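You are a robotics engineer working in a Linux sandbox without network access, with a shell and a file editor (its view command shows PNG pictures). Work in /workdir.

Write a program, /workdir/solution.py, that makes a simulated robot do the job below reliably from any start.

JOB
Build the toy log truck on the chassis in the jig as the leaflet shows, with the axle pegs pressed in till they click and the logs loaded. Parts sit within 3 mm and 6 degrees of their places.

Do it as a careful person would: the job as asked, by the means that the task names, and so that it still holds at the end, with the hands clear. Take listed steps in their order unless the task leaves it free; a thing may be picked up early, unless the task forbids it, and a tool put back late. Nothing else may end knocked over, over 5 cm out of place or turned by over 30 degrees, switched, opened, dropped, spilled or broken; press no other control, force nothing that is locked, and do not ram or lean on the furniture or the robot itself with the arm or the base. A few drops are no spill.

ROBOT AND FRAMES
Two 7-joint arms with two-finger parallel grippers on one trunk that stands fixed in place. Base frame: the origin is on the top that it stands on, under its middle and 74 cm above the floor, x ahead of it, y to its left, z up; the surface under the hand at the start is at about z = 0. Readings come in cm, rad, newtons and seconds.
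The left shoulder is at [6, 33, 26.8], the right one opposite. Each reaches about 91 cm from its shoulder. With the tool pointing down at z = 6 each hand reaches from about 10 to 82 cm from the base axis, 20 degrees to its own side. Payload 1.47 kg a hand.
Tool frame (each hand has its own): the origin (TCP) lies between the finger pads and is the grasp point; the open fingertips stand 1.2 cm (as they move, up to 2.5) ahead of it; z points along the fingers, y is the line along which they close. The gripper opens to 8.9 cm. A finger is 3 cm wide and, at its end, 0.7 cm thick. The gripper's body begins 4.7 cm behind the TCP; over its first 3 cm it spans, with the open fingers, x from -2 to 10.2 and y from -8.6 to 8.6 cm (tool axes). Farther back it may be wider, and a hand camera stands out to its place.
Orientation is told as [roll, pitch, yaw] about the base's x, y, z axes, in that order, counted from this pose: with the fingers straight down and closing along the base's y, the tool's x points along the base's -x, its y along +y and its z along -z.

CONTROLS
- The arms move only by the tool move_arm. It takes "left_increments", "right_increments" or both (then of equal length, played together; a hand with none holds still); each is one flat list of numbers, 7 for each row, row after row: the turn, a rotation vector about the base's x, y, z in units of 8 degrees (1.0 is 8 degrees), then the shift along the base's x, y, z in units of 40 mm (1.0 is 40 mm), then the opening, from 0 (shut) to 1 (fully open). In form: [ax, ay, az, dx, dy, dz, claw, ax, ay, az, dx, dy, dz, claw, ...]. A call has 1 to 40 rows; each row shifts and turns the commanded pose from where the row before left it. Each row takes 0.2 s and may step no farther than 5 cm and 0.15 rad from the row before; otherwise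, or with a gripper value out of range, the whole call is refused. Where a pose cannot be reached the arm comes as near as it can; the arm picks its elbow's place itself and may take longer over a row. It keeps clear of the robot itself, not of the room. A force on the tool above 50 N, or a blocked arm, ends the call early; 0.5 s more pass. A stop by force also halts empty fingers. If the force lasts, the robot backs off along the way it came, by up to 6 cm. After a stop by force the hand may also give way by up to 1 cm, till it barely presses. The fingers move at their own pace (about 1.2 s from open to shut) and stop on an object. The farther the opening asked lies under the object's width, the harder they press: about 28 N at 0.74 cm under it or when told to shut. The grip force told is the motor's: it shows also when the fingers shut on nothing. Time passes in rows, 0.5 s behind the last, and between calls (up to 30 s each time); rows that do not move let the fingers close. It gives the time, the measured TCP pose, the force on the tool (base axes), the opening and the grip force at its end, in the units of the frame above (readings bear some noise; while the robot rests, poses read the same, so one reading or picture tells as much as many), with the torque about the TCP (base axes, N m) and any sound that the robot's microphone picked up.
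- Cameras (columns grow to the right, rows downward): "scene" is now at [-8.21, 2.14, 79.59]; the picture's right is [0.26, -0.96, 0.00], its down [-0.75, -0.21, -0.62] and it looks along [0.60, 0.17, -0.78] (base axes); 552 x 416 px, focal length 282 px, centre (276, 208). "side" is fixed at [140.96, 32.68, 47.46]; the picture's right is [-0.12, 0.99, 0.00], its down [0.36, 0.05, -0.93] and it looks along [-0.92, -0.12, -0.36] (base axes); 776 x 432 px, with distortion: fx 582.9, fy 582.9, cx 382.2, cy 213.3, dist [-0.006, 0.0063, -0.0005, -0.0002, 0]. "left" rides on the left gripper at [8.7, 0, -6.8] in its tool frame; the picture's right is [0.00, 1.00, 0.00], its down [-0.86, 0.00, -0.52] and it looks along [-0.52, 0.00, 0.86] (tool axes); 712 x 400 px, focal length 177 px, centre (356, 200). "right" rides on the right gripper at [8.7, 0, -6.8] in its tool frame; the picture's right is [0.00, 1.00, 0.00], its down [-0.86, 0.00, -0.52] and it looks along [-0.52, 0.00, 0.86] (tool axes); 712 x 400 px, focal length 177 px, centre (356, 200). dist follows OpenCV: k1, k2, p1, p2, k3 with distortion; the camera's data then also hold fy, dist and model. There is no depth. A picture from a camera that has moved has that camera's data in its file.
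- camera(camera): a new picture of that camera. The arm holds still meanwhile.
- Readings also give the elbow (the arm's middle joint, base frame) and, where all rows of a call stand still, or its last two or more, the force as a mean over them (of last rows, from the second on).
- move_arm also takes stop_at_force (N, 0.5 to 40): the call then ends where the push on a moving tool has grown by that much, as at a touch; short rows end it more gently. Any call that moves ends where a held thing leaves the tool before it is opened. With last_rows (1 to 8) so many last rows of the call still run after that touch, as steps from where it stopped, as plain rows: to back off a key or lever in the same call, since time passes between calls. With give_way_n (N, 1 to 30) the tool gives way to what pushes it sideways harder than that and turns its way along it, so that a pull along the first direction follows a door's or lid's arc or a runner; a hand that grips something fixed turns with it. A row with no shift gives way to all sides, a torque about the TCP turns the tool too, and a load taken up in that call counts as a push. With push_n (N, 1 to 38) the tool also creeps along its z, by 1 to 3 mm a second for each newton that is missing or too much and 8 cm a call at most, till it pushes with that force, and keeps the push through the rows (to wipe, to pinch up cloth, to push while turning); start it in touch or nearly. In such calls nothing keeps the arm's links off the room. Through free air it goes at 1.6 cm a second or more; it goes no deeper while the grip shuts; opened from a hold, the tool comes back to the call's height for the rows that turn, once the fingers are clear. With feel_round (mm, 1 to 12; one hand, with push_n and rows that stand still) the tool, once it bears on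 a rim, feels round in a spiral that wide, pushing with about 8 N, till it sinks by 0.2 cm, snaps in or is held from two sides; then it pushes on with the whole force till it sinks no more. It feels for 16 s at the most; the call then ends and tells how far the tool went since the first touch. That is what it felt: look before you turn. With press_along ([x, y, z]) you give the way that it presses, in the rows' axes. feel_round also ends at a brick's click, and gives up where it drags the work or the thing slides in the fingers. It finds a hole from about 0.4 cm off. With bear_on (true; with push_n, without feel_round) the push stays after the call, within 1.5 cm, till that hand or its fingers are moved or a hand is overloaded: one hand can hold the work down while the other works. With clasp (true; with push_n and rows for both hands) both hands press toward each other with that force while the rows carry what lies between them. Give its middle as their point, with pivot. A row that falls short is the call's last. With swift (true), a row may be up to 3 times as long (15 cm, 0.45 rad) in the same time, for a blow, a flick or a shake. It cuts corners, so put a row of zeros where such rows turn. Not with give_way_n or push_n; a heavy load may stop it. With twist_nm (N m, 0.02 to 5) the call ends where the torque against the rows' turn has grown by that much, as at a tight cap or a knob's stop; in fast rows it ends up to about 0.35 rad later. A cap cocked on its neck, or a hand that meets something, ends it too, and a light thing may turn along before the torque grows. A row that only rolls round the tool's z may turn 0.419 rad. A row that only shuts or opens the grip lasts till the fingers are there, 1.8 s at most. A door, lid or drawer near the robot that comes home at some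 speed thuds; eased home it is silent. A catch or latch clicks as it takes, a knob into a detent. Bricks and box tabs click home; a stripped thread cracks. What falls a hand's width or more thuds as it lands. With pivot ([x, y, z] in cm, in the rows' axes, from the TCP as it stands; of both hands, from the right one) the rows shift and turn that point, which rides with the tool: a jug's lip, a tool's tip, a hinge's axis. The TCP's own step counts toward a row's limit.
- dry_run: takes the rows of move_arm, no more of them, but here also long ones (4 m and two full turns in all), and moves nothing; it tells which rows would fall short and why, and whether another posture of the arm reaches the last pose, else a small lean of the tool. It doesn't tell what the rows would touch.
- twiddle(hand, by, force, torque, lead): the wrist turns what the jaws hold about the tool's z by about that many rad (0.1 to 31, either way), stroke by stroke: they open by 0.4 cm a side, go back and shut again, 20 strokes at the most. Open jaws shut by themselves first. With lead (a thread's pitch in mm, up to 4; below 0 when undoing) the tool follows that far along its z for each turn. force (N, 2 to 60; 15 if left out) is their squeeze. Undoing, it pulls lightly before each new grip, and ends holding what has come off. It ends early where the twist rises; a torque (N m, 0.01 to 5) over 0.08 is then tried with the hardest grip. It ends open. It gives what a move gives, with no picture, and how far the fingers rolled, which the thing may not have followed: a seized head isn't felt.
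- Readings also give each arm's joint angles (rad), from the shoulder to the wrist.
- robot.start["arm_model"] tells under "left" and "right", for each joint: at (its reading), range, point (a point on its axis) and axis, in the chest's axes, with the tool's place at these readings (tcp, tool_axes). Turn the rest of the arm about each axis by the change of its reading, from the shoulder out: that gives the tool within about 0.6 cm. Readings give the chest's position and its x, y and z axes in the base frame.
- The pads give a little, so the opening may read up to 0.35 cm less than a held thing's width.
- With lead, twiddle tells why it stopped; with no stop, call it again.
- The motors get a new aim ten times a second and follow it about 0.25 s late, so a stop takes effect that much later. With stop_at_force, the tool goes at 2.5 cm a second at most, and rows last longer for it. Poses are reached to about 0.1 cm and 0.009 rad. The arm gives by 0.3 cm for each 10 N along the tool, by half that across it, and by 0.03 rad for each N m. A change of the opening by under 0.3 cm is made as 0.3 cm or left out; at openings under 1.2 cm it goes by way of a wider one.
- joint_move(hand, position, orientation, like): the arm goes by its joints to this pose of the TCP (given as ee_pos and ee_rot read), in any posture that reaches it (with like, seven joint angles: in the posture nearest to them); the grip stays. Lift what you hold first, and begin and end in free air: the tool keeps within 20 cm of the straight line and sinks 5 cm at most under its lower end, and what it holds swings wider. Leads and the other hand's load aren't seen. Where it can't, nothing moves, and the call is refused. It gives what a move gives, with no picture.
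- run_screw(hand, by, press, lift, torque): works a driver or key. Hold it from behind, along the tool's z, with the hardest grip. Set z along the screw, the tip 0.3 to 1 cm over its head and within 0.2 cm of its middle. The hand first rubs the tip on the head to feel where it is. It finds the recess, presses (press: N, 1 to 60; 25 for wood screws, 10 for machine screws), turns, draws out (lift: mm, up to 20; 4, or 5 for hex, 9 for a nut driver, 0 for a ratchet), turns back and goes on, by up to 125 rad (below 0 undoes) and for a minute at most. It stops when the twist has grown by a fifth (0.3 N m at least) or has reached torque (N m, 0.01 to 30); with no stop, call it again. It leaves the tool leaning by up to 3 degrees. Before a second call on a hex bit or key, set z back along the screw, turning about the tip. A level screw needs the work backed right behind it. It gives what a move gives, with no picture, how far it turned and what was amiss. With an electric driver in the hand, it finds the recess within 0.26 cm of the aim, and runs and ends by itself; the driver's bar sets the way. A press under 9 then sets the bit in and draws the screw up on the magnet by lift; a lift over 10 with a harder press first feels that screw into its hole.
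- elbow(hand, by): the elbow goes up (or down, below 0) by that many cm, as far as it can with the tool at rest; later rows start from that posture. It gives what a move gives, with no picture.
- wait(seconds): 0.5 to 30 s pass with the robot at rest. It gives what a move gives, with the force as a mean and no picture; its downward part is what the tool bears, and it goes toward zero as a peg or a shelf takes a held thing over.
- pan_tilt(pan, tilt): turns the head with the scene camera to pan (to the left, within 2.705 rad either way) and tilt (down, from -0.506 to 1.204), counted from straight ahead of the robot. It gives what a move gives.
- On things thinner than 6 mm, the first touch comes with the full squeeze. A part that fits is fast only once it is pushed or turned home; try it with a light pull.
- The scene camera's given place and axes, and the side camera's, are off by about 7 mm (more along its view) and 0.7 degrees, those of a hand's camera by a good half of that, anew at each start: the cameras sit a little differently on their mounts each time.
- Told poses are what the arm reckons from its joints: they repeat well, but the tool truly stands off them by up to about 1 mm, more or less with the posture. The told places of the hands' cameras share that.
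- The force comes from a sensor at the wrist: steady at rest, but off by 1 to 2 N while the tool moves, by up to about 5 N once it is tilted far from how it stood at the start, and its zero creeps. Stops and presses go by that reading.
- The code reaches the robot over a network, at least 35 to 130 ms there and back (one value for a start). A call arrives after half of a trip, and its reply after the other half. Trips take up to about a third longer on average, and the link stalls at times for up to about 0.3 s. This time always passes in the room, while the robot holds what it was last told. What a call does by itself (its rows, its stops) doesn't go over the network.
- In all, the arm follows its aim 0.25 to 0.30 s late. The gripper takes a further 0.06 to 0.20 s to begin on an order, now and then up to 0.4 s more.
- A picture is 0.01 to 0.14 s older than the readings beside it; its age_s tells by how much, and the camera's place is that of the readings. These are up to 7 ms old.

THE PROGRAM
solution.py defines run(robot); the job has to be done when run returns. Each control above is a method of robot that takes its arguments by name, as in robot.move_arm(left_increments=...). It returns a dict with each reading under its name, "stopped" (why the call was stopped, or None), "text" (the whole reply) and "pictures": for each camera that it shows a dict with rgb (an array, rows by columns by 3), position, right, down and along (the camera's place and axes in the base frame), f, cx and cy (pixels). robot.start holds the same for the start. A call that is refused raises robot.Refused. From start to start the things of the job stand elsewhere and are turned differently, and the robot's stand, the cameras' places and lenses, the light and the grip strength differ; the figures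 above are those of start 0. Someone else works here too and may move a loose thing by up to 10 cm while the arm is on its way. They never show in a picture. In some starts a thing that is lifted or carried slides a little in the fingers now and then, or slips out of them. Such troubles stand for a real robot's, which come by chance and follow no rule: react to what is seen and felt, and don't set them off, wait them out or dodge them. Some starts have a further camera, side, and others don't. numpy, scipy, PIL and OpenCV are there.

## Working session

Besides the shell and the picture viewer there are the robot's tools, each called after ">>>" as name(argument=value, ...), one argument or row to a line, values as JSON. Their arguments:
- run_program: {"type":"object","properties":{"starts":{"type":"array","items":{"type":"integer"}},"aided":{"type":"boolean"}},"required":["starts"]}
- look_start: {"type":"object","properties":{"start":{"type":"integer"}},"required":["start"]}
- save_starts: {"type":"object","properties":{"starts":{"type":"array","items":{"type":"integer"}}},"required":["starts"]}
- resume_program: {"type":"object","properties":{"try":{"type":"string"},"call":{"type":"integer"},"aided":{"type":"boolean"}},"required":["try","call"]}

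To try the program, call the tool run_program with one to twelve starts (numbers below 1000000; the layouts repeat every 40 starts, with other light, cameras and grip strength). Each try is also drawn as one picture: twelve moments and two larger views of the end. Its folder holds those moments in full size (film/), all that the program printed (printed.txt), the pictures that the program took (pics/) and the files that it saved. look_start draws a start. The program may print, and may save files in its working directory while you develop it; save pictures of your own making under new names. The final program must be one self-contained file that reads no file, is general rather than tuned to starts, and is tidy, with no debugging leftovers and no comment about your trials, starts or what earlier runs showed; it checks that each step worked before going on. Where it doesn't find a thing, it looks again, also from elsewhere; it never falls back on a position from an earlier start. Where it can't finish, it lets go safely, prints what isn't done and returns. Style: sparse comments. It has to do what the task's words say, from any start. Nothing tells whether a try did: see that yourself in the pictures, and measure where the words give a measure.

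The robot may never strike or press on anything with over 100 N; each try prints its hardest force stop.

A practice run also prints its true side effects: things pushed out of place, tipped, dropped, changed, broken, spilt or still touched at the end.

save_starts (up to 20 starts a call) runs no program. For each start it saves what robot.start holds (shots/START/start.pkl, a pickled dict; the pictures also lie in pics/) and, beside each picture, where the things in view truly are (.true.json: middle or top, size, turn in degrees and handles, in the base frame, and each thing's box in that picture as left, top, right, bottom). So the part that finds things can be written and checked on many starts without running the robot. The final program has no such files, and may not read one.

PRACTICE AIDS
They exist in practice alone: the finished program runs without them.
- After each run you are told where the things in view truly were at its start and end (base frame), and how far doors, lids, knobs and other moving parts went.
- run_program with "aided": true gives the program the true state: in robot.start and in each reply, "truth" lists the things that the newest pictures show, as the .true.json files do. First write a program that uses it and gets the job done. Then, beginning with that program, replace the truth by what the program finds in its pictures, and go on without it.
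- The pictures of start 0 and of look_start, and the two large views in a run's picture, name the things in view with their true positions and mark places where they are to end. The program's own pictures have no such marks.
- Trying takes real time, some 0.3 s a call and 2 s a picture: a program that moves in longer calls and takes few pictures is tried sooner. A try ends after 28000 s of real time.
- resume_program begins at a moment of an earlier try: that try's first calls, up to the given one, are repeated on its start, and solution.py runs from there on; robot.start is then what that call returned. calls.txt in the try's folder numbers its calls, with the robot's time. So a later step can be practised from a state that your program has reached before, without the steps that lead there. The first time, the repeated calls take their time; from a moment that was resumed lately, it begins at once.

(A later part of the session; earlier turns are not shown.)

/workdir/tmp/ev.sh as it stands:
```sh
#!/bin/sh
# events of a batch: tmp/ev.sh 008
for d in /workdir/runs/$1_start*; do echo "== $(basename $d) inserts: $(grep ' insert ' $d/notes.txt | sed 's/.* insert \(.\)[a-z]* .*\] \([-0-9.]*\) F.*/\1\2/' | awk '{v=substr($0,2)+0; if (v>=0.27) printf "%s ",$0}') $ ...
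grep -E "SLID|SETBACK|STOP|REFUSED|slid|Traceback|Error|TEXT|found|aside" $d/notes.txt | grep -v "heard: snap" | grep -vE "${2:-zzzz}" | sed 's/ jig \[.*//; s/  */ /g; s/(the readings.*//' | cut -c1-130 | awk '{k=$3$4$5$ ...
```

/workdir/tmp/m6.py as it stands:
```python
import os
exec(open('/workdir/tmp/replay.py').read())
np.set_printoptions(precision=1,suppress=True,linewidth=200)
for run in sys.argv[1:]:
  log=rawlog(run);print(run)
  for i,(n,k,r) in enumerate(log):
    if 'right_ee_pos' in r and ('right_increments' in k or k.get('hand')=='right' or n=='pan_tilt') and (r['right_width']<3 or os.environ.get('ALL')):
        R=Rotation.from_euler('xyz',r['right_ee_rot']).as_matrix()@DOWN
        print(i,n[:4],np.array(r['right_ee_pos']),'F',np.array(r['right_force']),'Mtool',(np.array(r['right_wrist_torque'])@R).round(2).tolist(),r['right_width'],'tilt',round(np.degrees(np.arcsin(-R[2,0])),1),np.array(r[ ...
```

```bash
cd /workdir; tmp/ev.sh 021 zzz 22; grep "stand" runs/021_start*/notes.txt | cut -c1-150; ALL=1 OMP_NUM_THREADS=1 python3 tmp/m6.py 021_start90464 | cut -c1-150;  python3 - <<'E'
import cv2,glob,numpy as np
b=sorted(glob.glob('/workdir/runs/021_start144/pics/*left.png'))
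ims=[cv2.imread(f) for f in (b[2],b[5],b[9],sorted(glob.glob('/workdir/runs/021_start90464/pics/*right.png'))[-1])]
cv2.imwrite('/workdir/tmp/f.png',np.vstack([np.hstack(ims[:2]),np.hstack(ims[2:])]))
E
```

```text
== 021_start144 inserts:  [736 1287s] real 1654 
[68 119s] found <0.28 0.12 0.04 t90 y-180> peg [ 11.4 -19.08 3.27] [ 67.4 60.5 -51.9] 0.43
[75 128s] found <-0.00 -0.03 -0.08 t90 y-180> peg [ 6.49 -19.02 3.35] [ 82.6 35.6 -36.4] 0.23
[82 140s] found <1.07 -5.73 1.39 t90 y-180> peg [ 5.13 -13.29 1.86] [ 87.4 35.6 -56.9] 0.00
[90 160s] found <0.02 0.04 -0.05 t90 y-180> peg [ 11.51 -19.02 3.33] [88.2 -2.5 4.4] 0.39
[97 169s] found <-0.05 0.01 0.12 t90 y-180> peg [ 6.49 -19.06 3.27] [ 72.6 48.2 -58.1] 0.22
[107 184s] found <-0.05 -6.51 1.51 t90 y-180> peg [ 5.71 -12.18 1.82] [ 96. 12.8 -85.1] 0.00
[122 209s] found <0.29 0.12 0.01 t90 y-180> peg [ 11.39 -19.08 3.32] [ 74.8 45.8 -35.9] 0.42
[129 218s] found <0.02 -0.01 0.02 t90 y-180> peg [ 6.46 -19.04 3.28] [ 82.7 30.8 -33.4] 0.29
[136 227s] found <8.87 11.79 -0.51 t90 y-180> peg [ -2.15 -28.58 3.57] [-35.2 108.3 85.3] 0.01
[153 254s] found <0.00 -0.01 0.02 t90 y-180> peg [ 6.48 -19.04 3.28] [ 78.3 43.2 -45.9] 0.28
[161 266s] found <0.48 13.14 1.04 t90 y-180> peg [ 12.05 -30.49 2. ] [ 3.1 102.9 38.4] 0.20
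[168 276s] found <9.06 12.11 -0.78 t90 y-180> peg [ -2.98 -31.03 3.66] [ 16.7 -122.2 78.3] 0.03
[185 304s] found <0.28 0.13 0.02 t90 y-180> peg [ 11.4 -19.09 3.32] [85. 6.1 8. ] 0.43
[192 315s] found <-2.10 11.72 0.13 t90 y-181> peg [13.47 7.04 2.3 ] [-126.4 -46.2 -11.7] 0.25
[199 325s] found <-0.01 -0.04 -0.09 t90 y-180> peg [ 6.49 -19.01 3.34] [ 71. 64.1 -65.7] 0.20
[214 352s] found 0.00
[222 364s] found <12.63 -13.10 -1.20 t90 y1> peg [-5.02 31.06 4.27] [39.7 91.7 40.9] 0.18
[241 393s] found <0.59 13.13 0.83 t90 y-180> peg [ 11.95 -30.47 2.38] [ 6.8 94.6 45.1] 0.15
[248 402s] found <0.43 15.16 0.79 t90 y-180> peg [ 10.34 -32.11 2.37] [ 54.6 -107.8 -109.2] 0.06
[265 436s] found 0.00
[280 455s] found <8.74 -14.25 0.05 t90 y1> peg [-1.45 32.04 3.96] [ 52.6 19.7 118.7] 0.17
[293 474s] found 0.00
== 021_start90290 inserts: w0.38 w0.45 w0.44 p0.78 p0.80 p0.57 s0.97 s0.98  [620 976s] real 1266 M
[41 106s] found <-0.02 0.03 -0.05 t0 y-201> cab [ 10.37 -25.88 1.47] [-0.5 -0.3 69.2] 0.75
[56 130s] SLID <-0.02 -0.01 -0.05 t86 y99> wheel [-0. 0.05 0.04] [ 4.5 -0. -0. ] 1.01
[56 130s] SETBACK the wheel sits badly in the fingers 0.00
[94 198s] found <0.00 0.09 -0.02 t90 y-180> wheel [ 0.3 -11.49 3.93] [ 46.3 97. -96.5] 0.92
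[179 314s] STOP stopped in row 9 (left hand): the held thing left the tool; the commanded pose is now the measured one
[179 314s] SETBACK the cab slipped out of the fingers 0.00
[218 375s] found <0.37 -0.02 0.12 t26 y101> stake [ -0.76 -25.19 2.98] [-17. -7.7 9. ] 0.76
[233 400s] found <-0.07 0.02 -0.05 t21 y-206> cab [ 4.17 -24.62 2.36] [18.7 11.5 63.3] 0.88
[359 579s] aside cab [0.06 0.14 0.04] [-0. -0. -0.1] 0.77 F [-0.2 1.2 1.1] w 8.88
[509 772s] SLID <-0.12 0.12 -0.17 t1 y128> stake [ 0.16 -0.09 0.19] [-1.8 -3.1 -0. ] 0.94
[512 775s] SLID <-0.03 0.08 -0.25 t3 y113> stake [-0.18 0.17 0.12] [3.1 3.1 0. ] 0.92
== 021_start90464 inserts: w0.46 w0.47 w0.39 w0.50  [452 665s] real 898 MB
[41 100s] found <-0.05 -0.03 -0.10 t0 y-55> cab [ 10.66 -33.74 1.42] [ -0.2 -0.2 -145.6] 0.78
runs/021_start144/notes.txt:[4 10s] stand [35.79  4.22 24.05] [ 2.97 11.37 -4.48] 0.94
runs/021_start144/notes.txt:[735 1285s] stand [31.82 -2.59 20.42] [-0.03 18.66  0.17] 0.93
runs/021_start90290/notes.txt:[4 9s] stand [ 36.45 -17.58  20.52] [-0.45 18.16  2.26] 0.95
runs/021_start90290/notes.txt:[619 974s] stand [ 35.61 -16.77  20.49] [-1.65 18.09  9.13] 0.96
runs/021_start90464/notes.txt:[4 10s] stand [35.79  4.29 24.25] [ 3.28 11.57 -5.31] 0.97
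runs/021_start90464/notes.txt:[451 662s] stand [31.11  5.01 19.1 ] [-1.68 16.41 16.76] 0.36
021_start90464
1 move [ 32.  -47.1  39.9] F [-0.1  0.1  0.4] Mtool [0.02, -0.01, -0.0] 8.9 tilt -0.0 [ 0.9 -1.  -0.7  2.  -0.6  1.9 -2.9] 
3 move [29.9 -5.2 42. ] F [ 0.4 -0.2  0. ] Mtool [-0.03, 0.08, 0.01] 8.9 tilt 0.1 [ 1.1 -0.3 -0.2  1.8 -0.1  1.7 -2.1] 
5 move [ 32.7 -23.1  41.9] F [-0.5 -0.1 -0.4] Mtool [-0.01, -0.07, -0.0] 8.9 tilt -0.0 [ 1.  -0.7 -0.4  2.  -0.2  1.8 -2.5] 
6 join [ 32.6 -23.   32.8] F [-0.9  0.8  0.8] Mtool [-0.04, 0.11, -0.01] 8.9 tilt 11.8 [-0.7 -0.4  0.1  2.7  1.2  2.  -0.7] 
7 move [ 33.6 -15.1  21.9] F [-0.5  0.1  0.7] Mtool [-0.03, 0.06, -0.02] 8.9 tilt 11.7 [-0.5 -0.1  0.2  2.8  1.4  1.7 -1. ] 
8 move [ 33.6 -15.1  21.9] F [-0.8  0.1  0.8] Mtool [-0.11, 0.14, 0.05] 2.69 tilt 11.8 [-0.5 -0.1  0.2  2.8  1.4  1.7 -1. ] 
9 move [ 31.4 -14.9  27.1] F [-0.4  0.7 -1.8] Mtool [-0.65, 0.06, -0.1] 2.69 tilt 5.0 [-0.5 -0.4  0.2  2.9  1.4  1.8 -0.9] 
10 move [ 43.6 -43.   40.2] F [ 0.4  0.6 -2.2] Mtool [-0.51, 0.07, -0.06] 2.69 tilt 5.0 [-0.8 -0.4 -0.1  2.5  1.5  1.7 -0.5] 
11 move [ 21.4 -68.7  40.2] F [ 1.2  0.1 -2.3] Mtool [-0.53, 0.13, 0.02] 2.62 tilt 5.2 [-1.3 -0.5 -0.5  2.6  1.4  1.5 -0.5] 
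13 pan_ [ 21.4 -68.7  40.2] F [ 1.   0.6 -2.4] Mtool [-0.53, 0.19, 0.02] 2.62 tilt 5.2 [-1.3 -0.5 -0.5  2.6  1.4  1.5 -0.5] 
443 pan_ [ 21.4 -68.7  40.1] F [ 2.3  0.2 -2.2] Mtool [-0.54, 0.14, 0.02] 2.62 tilt 5.0 [-1.3 -0.5 -0.5  2.6  1.4  1.5 -0.5] 
444 move [ 45.1 -31.5  39.7] F [ 0.1  0.3 -1.7] Mtool [-0.61, 0.02, -0.08] 2.62 tilt 4.8 [-0.6 -0.1 -0.1  2.3  1.3  1.9 -0.5] 
445 move [ 31.5 -14.5  26.7] F [-0.3  0.5 -1.4] Mtool [-0.68, 0.02, -0.07] 2.62 tilt 5.1 [-0.4 -0.1  0.2  2.7  1.2  1.8 -0.9] 
446 move [ 31.4 -14.5  25.5] F [-0.4 -0.3 -0.6] Mtool [-0.28, -0.01, 0.09] 2.62 tilt 5.3 [-0.4 -0.1  0.2  2.7  1.2  1.8 -1. ] stopped in row 6 
447 move [ 31.4 -14.5  25.5] F [-0.2  0.3 -0.5] Mtool [-0.09, -0.01, -0.02] 8.9 tilt 4.9 [-0.4 -0.1  0.2  2.7  1.2  1.8 -1. ] 
448 move [ 32.8 -22.4  36.6] F [-0.4  0.3 -1.6] Mtool [-0.02, 0.04, -0.04] 8.9 tilt 4.8 [-0.5 -0.2  0.   2.5  1.1  2.1 -0.7] 
449 join [ 32.9 -22.4  42. ] F [0.4 0.1 0.5] Mtool [0.01, 0.06, -0.02] 8.9 tilt -0.1 [-1.5 -1.2  0.6  1.9  0.8  2.2  2.5] 
450 move [29.9 -5.  41.9] F [0.5 0.2 1. ] Mtool [0.02, 0.09, -0.01] 8.9 tilt -0.1 [-1.3 -1.3  0.6  1.7  1.   2.4  2.7] 
452 move [ 31.9 -47.   40. ] F [0.4 0.4 0.6] Mtool [0.06, 0.08, -0.02] 8.9 tilt -0.1 [-1.6 -0.8  0.6  2.   0.4  1.8  1.9] 
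```

View /workdir/tmp/f.png

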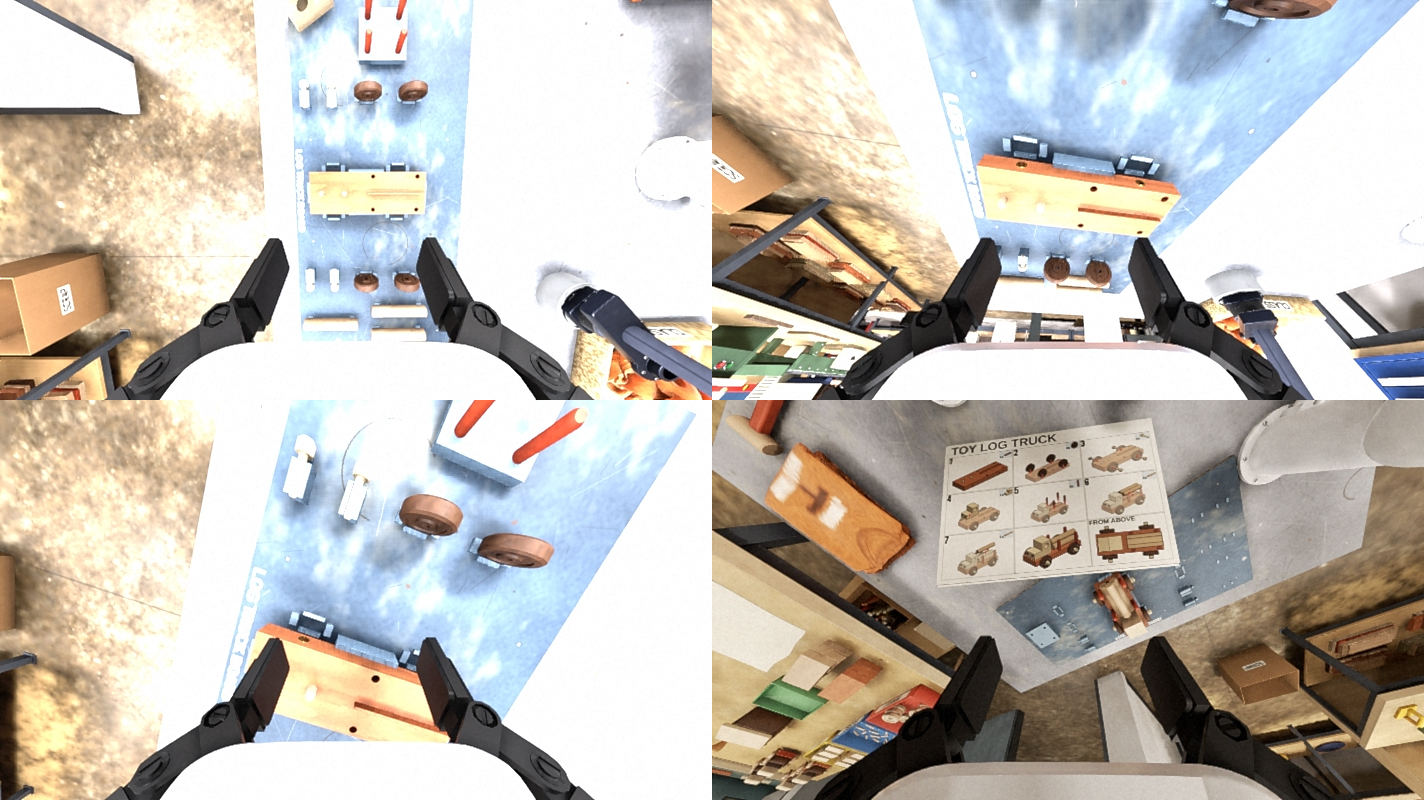

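```bash
cd /workdir && ls dev tmp | head -150 && wc -l dev/*.py solution.py && cat mk.sh && cat dev/g_stand.py
```

```text
dev:
a_geom.py
b_model.py
c_vision.py
d_find.py
e_arm.py
exp0.py
f_plan.py
g_cell.py
g_stand.py
h_job.py
kin0.py
z_cab.py
z_debug.py
z_drop.py
z_exp.py

tmp:
a.py
a1.py
a2.py
a3.py
a4.py
a5.py
a6.py
a7.py
a8.py
a9.py
absent.py
absent2.py
b.py
b1.py
b2a.out
b2b.out
b3.py
b4.py
b_1.txt
b_2.txt
b_cab.txt
b_log.txt
b_peg.txt
b_stake.txt
b_wheel.txt
ba.py
bl_a.txt
bl_b.txt
blind.py
blind2.py
blind3.py
board.png
c.py
c1.py
c2.py
c3.py
c4.py
c5.py
c6.py
c7.py
c8.py
c9.py
cabs.py
cal3.pkl
calls.py
case.py
cases.py
d.py
dev008
dev009
dev010
dev015
dev016
e.py
e1.py
ed.py
ev.sh
ev1.py
f.png
f.py
fake.py
final.py
find2.out
g.png
g.py
held.py
joints.py
leaf.png
leaf.py
lib.py
lk.py
looks.py
m1.py
m2.pkl
m2.py
m3.py
m4.py
m5.py
m6.py
m7.py
m8.py
n.sh
o.png
o1
o2
ortho.py
pfit.py
q.py
q1.py
q2.py
replay.py
s1.png
s2.png
sd.py
sd1.py
sd2.py
sd3.py
sd4.py
sdc.pkl
show.py
st0.py
st1.py
st2.py
st3.py
st4.py
stand.pkl
sv.py
swivel.py
t_find.py
t_find2.py
t_plan.py
t_rough.py
truth.py
    87 dev/a_geom.py
   136 dev/b_model.py
   204 dev/c_vision.py
   146 dev/d_find.py
   152 dev/e_arm.py
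    34 dev/exp0.py
   170 dev/f_plan.py
   273 dev/g_cell.py
   145 dev/g_stand.py
   522 dev/h_job.py
    45 dev/kin0.py
    59 dev/z_cab.py
    58 dev/z_debug.py
    74 dev/z_drop.py
    72 dev/z_exp.py
  1893 solution.py
  4070 total
#!/bin/sh
cd /workdir; cat dev/[a-h]_*.py dev/${1:-z_debug}.py > solution.py; python3 -c "import ast;ast.parse(open('/workdir/solution.py').read())"


# ---------------------------------------------------------------- the leaflet's stand

# The stand is a V of printed sheet and foot plate. Its frame: y along the fold, z out of it, the sheet toward -x.
STAND = (placed(box('paper', (0, 0.3), (-21.1, 21.1), (-30.5, 0)), pose(turn=about(Y, 30)))
         + placed(box('paper', (-0.3, 0), (-21.1, 21.1), (-19.5, 0)), pose(turn=about(Y, -30))))
STAND_MIDDLE = np.array([-2.8, 0, -11.3])
# Toppled, it rests like a tent on its two open edges. One finger then fits into the fold's end and one on top.
TENT = pose(20.2 * Z, about(Y, 19))
FOLD_GRIP, FOLD_WIDTH = pose((0, -19.6, -1.4), np.column_stack([X, -Z, Y])), 2.7
LEVEL_WRIST = (1.0, 2.1, -0.7)
# How dark the leaflet's nine drawings are, in rows from the fold.
DRAWINGS = (0.3, 1.2, 1.3), (0.5, 0.3, 0.45), (1.4, 0.75, 0.55)


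def likely_tents(view, count):
    """Poses of the toppled stand that put the drawings where a view shows ink, the best first."""
    u, s = (a.ravel() for a in np.meshgrid(np.arange(-20, 20.1, 2.5), np.arange(1.5, 29.6, 2.5)))
    ink = sum(dark * np.exp(-((u - 14 * j + 13.5) / 4.75) ** 2 - ((s - 8.63 * i - 4.87) / 2.55) ** 2)
              for (i, j), dark in np.ndenumerate(DRAWINGS))
    light, warmth, _ = np.moveaxis(tone(view.rgb), -1, 0)
    image = gaussian_filter(warmth - light, view.f[0] / view.eye[2, 3])
    sheet = apply(TENT, np.outer(u, Y) - np.outer(s, about(Y, 30) @ Z))
    places, found = np.array(list(itertools.product(range(-40, 26, 2), range(-50, 51, 2), [0]))), []
    for yaw in range(0, 360, 8):
        seen = view.sample(view.project(places[:, None] + sheet @ about(Z, yaw).T)[0], image)
        match = (seen @ unit(ink - ink.mean())) / (seen.std(1) + 0.03)
        found.append((match.max(), pose(places[match.argmax()], about(Z, yaw)) @ TENT))
    return [T for _, T in sorted(found, key=lambda lead: -lead[0])[:count]]


def upright(T):
    """The pose on the bench under T, with its x toward the same side."""
    return pose(T[:3, 3] * (1, 1, 0), about(Z, heading_of(T[:3, 0])))


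class Stand:
    """Where the stand lies toppled over the board, the right hand holds it aside. Poses are in the base frame."""

    def __init__(self, robot):
        self.robot, self.arm = robot, Arm(robot, 'right')
        self.jig, self.pose, self.home, self.aloft = None, None, None, False

    def view_of(self, picture):
        view = View(picture)
        view.eye = inv(self.jig) @ view.eye
        return view

    def measure(self, view, guess):
        others = JIG + placed(gripper(self.arm.width), inv(self.jig) @ self.arm.pose)
        T, support = fit(STAND, inv(self.jig) @ guess, [(view, others)], belief(3, 6), (14, 8, 4, 2), 4)
        return self.jig @ T, support

    def covers_board(self, picture, jig):
        self.jig = jig
        view = self.view_of(picture)
        self.pose, support = max((self.measure(view, jig @ T) for T in likely_tents(view, 5)), key=lambda fit: fit[1])
        x, y, _ = apply(inv(jig) @ self.pose, surface(STAND, 3)).T
        return support > 0.66 and ((np.abs(x) < 17) & (np.abs(y) < 35)).any()

    def look(self):
        """Goes over the stand and tells whether it lies about where it should."""
        arm = self.arm
        arm.move([upright(self.pose) @ pose((-5, -10, 42), hand_axes(180))])
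        view = self.view_of(self.robot.camera(camera=arm.hand)['pictures'][arm.hand])
        self.pose, support = self.measure(view, self.pose)
        self.note('stand', None, self.pose, np.eye(4), support, None)
        return support > 0.6

    def holding(self):
        return self.arm.squeeze > 5 and abs(self.arm.width - FOLD_WIDTH) < 0.6

    def lane(self, tool):
        """The way into the fold's end: a pose with the fingers still down, one with them level, and the rest."""
        high, *rest = (shifted(tool @ pose((0, 0.8, -back)), up * Z) for back, up in ((8, 12), (8, 0), (0, 0)))
        return pose([*high[:2, 3], 42], DOWN), high, rest

    def way_up(self):
        """Poses that tip the stand about the sheet's edge, since it would sag in the fingers otherwise,
        and poses that then lift it and turn it about the shoulder to the right side."""
        edge, tilt = self.pose @ pose(about(Y, 30) @ Z * -30.5), np.degrees(np.arcsin(-self.pose[2, 0]))
        tipping = [edge @ pose(turn=about(Y, turn)) @ inv(edge) @ self.pose @ FOLD_GRIP
                   for turn in np.linspace(0, 5 - tilt, 4)]
        tipping.append(shifted(tipping[-1], (0.4, 0, 3)))
        path = [shifted(tipping[-1], (out, 0, up)) for out, up in ((0, 0), (0.6, 7), (9, 13))]
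        pivot, turns = pose(self.arm.shoulder), np.linspace(0, -10 - heading_of(path[0][:3, 2]), 21)
        return tipping, path + [pivot @ pose(turn=about(Z, turn)) @ inv(pivot) @ path[-1] for turn in turns[1:]]

    def lift(self):
        arm = self.arm
        if not self.look():
            raise Setback('the leaflet stand is not where it was')
        self.home = self.pose if self.home is None else self.home
        tipping, path = self.way_up()
        above, high, lane = self.lane(tipping[0])
        arm.move([above])
        arm.swing(high, LEVEL_WRIST)
        if arm.move(lane + tipping[:1], touch=6):
            arm.grip(0)
        self.aloft = all(self.holding() and arm.move(*leg) for leg in ((tipping, 0.6), (path, 1.5))) and self.holding()
        if not self.aloft:
            self.set_down()
            raise Setback('the leaflet stand could not be lifted off the board')

    def set_down(self):
        """Brings the stand back along its way up, lets go, and tells whether it lies where it should."""
        arm, (tipping, path) = self.arm, self.way_up()
        nearest = np.argmin([norm((T - arm.pose)[:3, 3]) for T in path])
        if self.holding() and arm.move(path[nearest::-1], 1.5):
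            arm.move(tipping[::-1] + [shifted(tipping[0], -0.3 * Z)], 0.5, touch=5)
        arm.grip(FULL_WIDTH)
        self.aloft = False
        above, high, lane = self.lane(arm.target)
        arm.move(lane[::-1] + [high], 2.0)
        arm.swing(above)
        return self.look()

    def resting_place(self, solids):
        """The pose nearest to where the stand lay in which it is clear of some solids and of the robot's feet."""
        for foot in (self.arm.shoulder[:2], (0, 0), self.arm.shoulder[:2] * (1, -1)):
            solids = solids + turned('hand', [(0, 6.4), (5, 6.4)], pose((*foot, 0)))
        tent, points = TENT @ pose(STAND_MIDDLE), surface(solids, 1.0)
        corners = apply(inv(upright(tent)) @ TENT, surface(STAND, 50))
        footprint = Room(box('paper', *np.transpose([corners.min(0), corners.max(0)])))
        points, shifts = points[points[:, 2] > BOARD + 0.8], np.arange(-10, 10.1, 0.5)
        for x, y, turn in sorted(itertools.product(shifts, shifts, range(-24, 25, 4)),
                                 key=lambda move: np.hypot(*move[:2]) + abs(move[2]) / 20):
            T = upright(self.home @ pose(STAND_MIDDLE)) @ pose((x, y, 0), about(Z, turn))
            if footprint.gaps(apply(inv(T), points), 2.0, False).min() > 0.9:
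                return T @ inv(upright(tent)) @ TENT
        return self.home

    def put_back(self, solids):
        self.pose = self.resting_place(solids)
        # The head's bracket juts out ahead, low over the bench.
        self.arm.read(self.robot.pan_tilt(pan=-1.2, tilt=0.9))
        found = self.set_down()
        self.arm.park()
        off = norm((apply(self.pose, STAND_MIDDLE) - apply(self.home, STAND_MIDDLE))[:2])
        if not found or off > 5:
            print(f'The leaflet stand lies {off:.1f} cm from its place.' if found else 'The leaflet stand is not back.')

    def note(self, *args):
        pass
```

```bash
cd /workdir && cat dev/g_cell.py
```

```text
# ---------------------------------------------------------------- the bench as the robot knows it

# The leaflet stands behind the board.
BEHIND = box('table', (-45, -22), (-24, 24), (0, 24))
# Places (TCP, heading, lean) from which the hand camera takes in the board.
OVERVIEW = [((2, 4, 27), -90, 25), ((3, 0, 17), -15, 25), ((2, -4, 15), -80, -12),
            ((4, 2, 16), -165, 0), ((0, -12, 18), -90, 35)]
ELSEWHERE = [(12, -28), (-10, -32), (16, 0), (10, 30), (-12, 34), (0, -50), (0, 50)]


def faint(kind, T):
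    """Whether it is a log on the truck, where it stands out little from the wood round it."""
    return kind == 'log' and T[2, 3] > DECK


class Part:
    def __init__(self, kind, T):
        self.kind, self.pose = kind, T
        self.step, self.lost_at, self.locked, self.searches = None, None, False, 0

    @property
    def middle(self):
        return apply(self.pose, skin(self.kind)[2])

    @property
    def astray(self):
        """Whether it lies neither in a holder nor on the truck."""
        return self.pose is not None and self.step is None and not in_holder(self.kind, self.pose)

    def lose(self):
        if self.pose is not None:
            self.lost_at, self.pose, self.step = self.middle, None, None


class Cell:
    """The arm, its camera, and where the jig and the parts are."""

    def __init__(self, robot):
        self.robot = robot
        self.arm = Arm(robot, 'left')
        self.parts = [Part(kind, T) for kind, places in HOLDERS.items() for T in places] + [Part('cab', None)]
        self.jig, self.surveyed = np.eye(4), False
        self.load, self.held, self.pinch, self.width, self.askew = None, None, None, 0.0, 0.0

    def part_solids(self, without=None):
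        return [s for p in self.parts if p.pose is not None and p is not without and p is not self.load
                for s in placed(SHAPES[p.kind], p.pose)]

    def taken(self, kind, T):
        return any(p.kind == kind and p.pose is not None and near(kind, p.pose, T, 1, 20) for p in self.parts)

    def obstacles(self, without=None):
        return JIG + BEHIND + self.part_solids(without)

    def scenery(self, view, without=None):
        """All that a view should show besides the jig and one part."""
        solids = self.part_solids(without) + placed(gripper(view.width), view.tool)
        if self.load and self.load is not without:
            solids += placed(SHAPES[self.load.kind], view.tool @ self.held)
        return solids

    def snap(self):
        view = View(self.robot.camera(camera=self.arm.hand)['pictures'][self.arm.hand])
        view.told, view.width = self.arm.told, self.arm.width
        return self.locate_view(view, self.jig)

    def locate_view(self, view, jig):
        view.tool = inv(jig) @ view.told
        view.eye = view.tool @ self.arm.camera
        return view

    def fit_jig(self, view, prior, reaches):
        return fit(LANDMARKS, np.eye(4), [(view, FITTINGS + self.scenery(view))], prior, reaches, spacing=3.5)

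    def look(self):
        """Takes a picture and trims the arm's frame by what it shows of the jig."""
        view = self.snap()
        error, view.support = self.fit_jig(view, belief(0.04, 0.07), (2, 1.5))
        self.arm.frame = self.jig @ error
        return self.locate_view(view, self.arm.frame)

    def see(self, part, T, views, prior, reaches=(4, 2, 1.5)):
        scenes = [(view, JIG + self.scenery(view, part)) for view in views]
        return fit(SHAPES[part.kind], T, scenes, prior, reaches, 1.5, faint(part.kind, T))

    def calibrate(self, views):
        """Finds the jig's pose and the camera's seat on the hand from several views."""
        arm, seat = self.arm, self.arm.camera
        self.surveyed = False
        for reaches in ((8, 4, 2), (2, 1.5)):
            sights = []
            for view in views:
                error, view.support = self.fit_jig(self.locate_view(view, self.jig), belief(1, 2), reaches)
                if view.support > 0.3:
                    sights.append((view.told, inv(view.eye) @ error))
            if len(sights) < 3:
                raise Setback('the jig does not look as it should')

            def misfit(x):
                jig, camera = nudged(self.jig, x[:6]), nudged(seat, x[6:])
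                errors = [offset(told @ camera @ seen, jig) / np.repeat([0.03, 0.002], 3) for told, seen in sights]
                return np.concatenate(errors + [x[6:] / np.repeat([0.6, 0.012], 3)])
            best = least_squares(misfit, np.zeros(12), loss='soft_l1', f_scale=2.0, x_scale='jac')
            self.note('misfit', None, None, None, np.median(np.abs(best.fun)), None)
            if np.median(np.abs(best.fun)) > 3:
                raise Setback('the views of the jig disagree')
            self.jig, arm.camera = nudged(self.jig, best.x[:6]), nudged(seat, best.x[6:])
        arm.frame, self.surveyed = self.jig, True
        return [self.locate_view(view, self.jig) for view in views]

    def survey(self, rough):
        """Finds the jig from close by, given its rough pose."""
        arm = self.arm
        self.jig = arm.frame = rough
        place, heading, lean = OVERVIEW[0]
        arm.swing(pose(place + 6 * Z, hand_axes(heading, lean)))
        self.travel(pose(place, hand_axes(heading, lean)))
        error, support = self.fit_jig(self.snap(), belief(2, 3), (14, 8, 4, 2))
        if support < 0.3:
            raise Setback('the jig does not look as it should')
        self.jig = arm.frame = self.jig @ error
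        return self.overview()

    def overview(self):
        """Views of the whole board. They fix the jig's pose, at first and again if it has slid."""
        views = []
        for place, heading, lean in OVERVIEW:
            self.travel(pose(place, hand_axes(heading, lean)))
            views.append(self.look())
        return views if self.surveyed and np.median([view.support for view in views]) > 0.7 else self.calibrate(views)

    def look_at(self, place):
        """Views of a place from three sides, as far as the arm can get there."""
        arm, views, room = self.arm, [], Room(self.obstacles())
        arm.opening = FULL_WIDTH
        heading = heading_of(arm.from_shoulder(place))
        turns = [hand_axes(heading, lean) for lean in (0, 20, 35, 50)]
        eyes = [place * (1, 1, 0) + about(Z, heading + side) @ (radius, 0, height)
                for side in range(0, 360, 30) for radius in (6, 11, 17) for height in (20, 26, 34)]
        tools = np.array([pose(eye - turn @ arm.camera[:3, 3], turn) for eye in eyes for turn in turns])
        cameras = tools @ arm.camera
        sights = place - cameras[:, :3, 3]
        right, down, ahead = (sights[:, None] @ cameras[:, :3, :3])[:, 0].T
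        costs = awkwardness(arm, tools) / 3 + (norm(sights, axis=1) / 22) ** 2 + (right / ahead) ** 2
        costs[(down > 0.15 * ahead) | (down < -0.8 * ahead) | (arm.strain(tools)[0] > 0.96) | arm.cramped(tools)] = np.inf
        while len(views) < 3 and np.isfinite(costs.min()):
            best = costs.argmin()
            costs[best] = np.inf
            if room.spare(hand_points(FULL_WIDTH) + hand_points(2.0), [shifted(tools[best], -3 * Z)], 0) >= 0:
                self.travel(tools[best])
                views.append(self.look())
                costs += 4 * np.exp(-(angle(sights, sights[best]) / 25) ** 2)
        return views

    def evidence(self, part, views):
        return [Evidence(view, JIG + self.scenery(view, part), part.kind) for view in views]

    def recognise(self, part, place, views, evidence, hints=()):
        """The best supported pose of a part near a place."""
        kind, room = part.kind, Room(JIG + self.part_solids(part))
        seats = HOLDERS.get(kind, []) + [goal for own, goal in STEPS if own == kind]
        guesses = [T for T in seats if norm(T[:2, 3] - place[:2]) < 4 and not self.taken(kind, T)]
        guesses += [*hints, *likely_poses(evidence, kind, place, room)[:40 if kind == 'cab' else 8]]
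        best, most = None, 0.0
        for T in guesses:
            T, support = self.see(part, T, views, belief(1, 15), (10, 8, 5, 3, 1.5) if kind == 'cab' else (5, 3, 1.5))
            support *= np.clip(cover(evidence, kind, T[None])[0] / 0.12, 0, 1)
            seated = any(near(kind, T, seat, 3.6 if kind == 'peg' else 1.2, 25) for seat in seats)
            resting = -0.4 < room.gaps(apply(T, part_points(kind))).min() < 0.7
            support *= not self.taken(kind, T) and (seated or resting)
            if support > most:
                best, most = T, support
            if most > 0.8:
                break
        return best, most

    def search(self, part, views, xs, ys):
        """Takes a closer look at whatever resembles the part in some views."""
        kind, evidence = part.kind, self.evidence(part, views)
        places = likely_places(evidence, kind, xs, ys, 3) if views else []
        leads = [(*self.recognise(part, place, views, evidence), place) for place in places]
        for T, support, place in sorted(leads, key=lambda lead: -lead[1]):
            place, hints = (apply(T, skin(kind)[2]), [T]) if support > 0.45 else (place, [])
            close = self.look_at(place)
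            if len(close) > 1:
                T, support = self.recognise(part, place, close, self.evidence(part, close), hints)
                self.note('found', part, T, np.eye(4), support, close[0])
                if support > 0.62 or support > 0.5 and (kind == 'cab' or faint(kind, T)):
                    part.pose = T
                    return True
        return False

    def find(self, part, views):
        if part.lost_at is not None:
            x, y, _ = part.lost_at
            if self.search(part, self.look_at(part.lost_at), (max(x - 9, -22), x + 9), (y - 9, y + 9)):
                return True
        if self.search(part, views, (-22, 26), (-42, 42)):
            return True
        for x, y in ELSEWHERE:
            if self.search(part, self.look_at(np.array([x, y, 2.0])), (x - 20, x + 20), (y - 20, y + 20)):
                return True
        part.searches += 1
        return False

    def is_there(self, part, views):
        """Whether the part is where it is thought to be, by these views or else by closer ones."""
        return part.locked or self.bear_out(part, views) or self.bear_out(part, self.look_at(part.middle) or views)

    def bear_out(self, part, views):
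        """Whether the views agree with the part's pose, as far as they can show it."""
        solids = placed(SHAPES[part.kind], part.pose)
        if sum(len(Edges(view, solids, JIG + self.scenery(view, part), 1).weight) for view in views) < 15:
            return True
        seen, support = self.see(part, part.pose, views, belief(0.15, 1 if part.kind == 'log' else 3), (3, 2, 1.5))
        self.note('stock' if len(views) > 1 else 'done', part, seen, part.pose, support, views[0])
        enough = 0.34 if faint(part.kind, part.pose) and len(views) > 1 else 0.45
        return support > enough and near(part.kind, seen, part.pose, PLAY[part.kind], 6)

    def holding(self):
        return self.arm.squeeze > 5 and -0.45 < self.arm.width - self.width < 0.45 + self.askew

    def check_grip(self):
        if self.load and not self.holding():
            part, self.load = self.load, None
            part.pose = self.arm.pose @ self.held
            part.lose()
            raise Setback(f'the {part.kind} slipped out of the fingers')

    def go(self, path, pace=4.0, touch=None):
        """Follows the poses; only with `touch` may the move end early, which it then tells."""
        through = self.arm.move(path, pace, touch)
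        self.check_grip()
        if not through and not touch:
            raise Setback('the hand was stopped on its way')
        return through

    def travel(self, target, rise=None):
        """Goes up, across and down to a pose, high enough to stay clear of everything."""
        arm = self.arm
        start = arm.target if rise is None else shifted(arm.target, rise)
        room = Room(self.obstacles() + box('table', (-99, 99), (-99, 99), (0, 7)))
        widths = {arm.width} if self.load else {arm.width, arm.opening}
        groups = [(points, need + 1.0) for width in widths for points, need in hand_points(round(width, 1))]
        if self.load:
            groups.insert(0, (apply(self.held, part_points(self.load.kind)), 0.8))
        for height in max(start[2, 3], target[2, 3]) + np.arange(0, 25, 1.5):
            a, b = arm.raised(start, height), arm.raised(target, height)
            across = [arm.within_reach(T) for T in arm.between(a, b)]
            halves = [nudged(p, offset(q, p) / 2) for p, q in zip([a] + across, across)]
            if room.spare(groups, across[:-1] + halves, 0.0) >= 0:
                break
        self.go([start, a] + across, 2.6 if self.load else 4.0)
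        if arm.crooked(1.4 if self.load else 0.7):
            self.straighten()
        left = (arm.target - target)[:3, 3]
        if norm(left) > 0.01:
            self.go([shifted(target, left * min(0.5 / norm(left), 1)), target])

    def straighten(self):
        """Brings the elbow back up, since it wanders as the hand goes to and fro."""
        arm = self.arm
        above = shifted(arm.target, Z * np.clip(27 - arm.target[2, 3], 0, 5))
        if arm.strain(above)[0] < 0.95:
            self.go([above])
            with contextlib.suppress(self.robot.Refused):
                arm.swing(above)
            self.check_grip()

    def note(self, *args):
        pass
```

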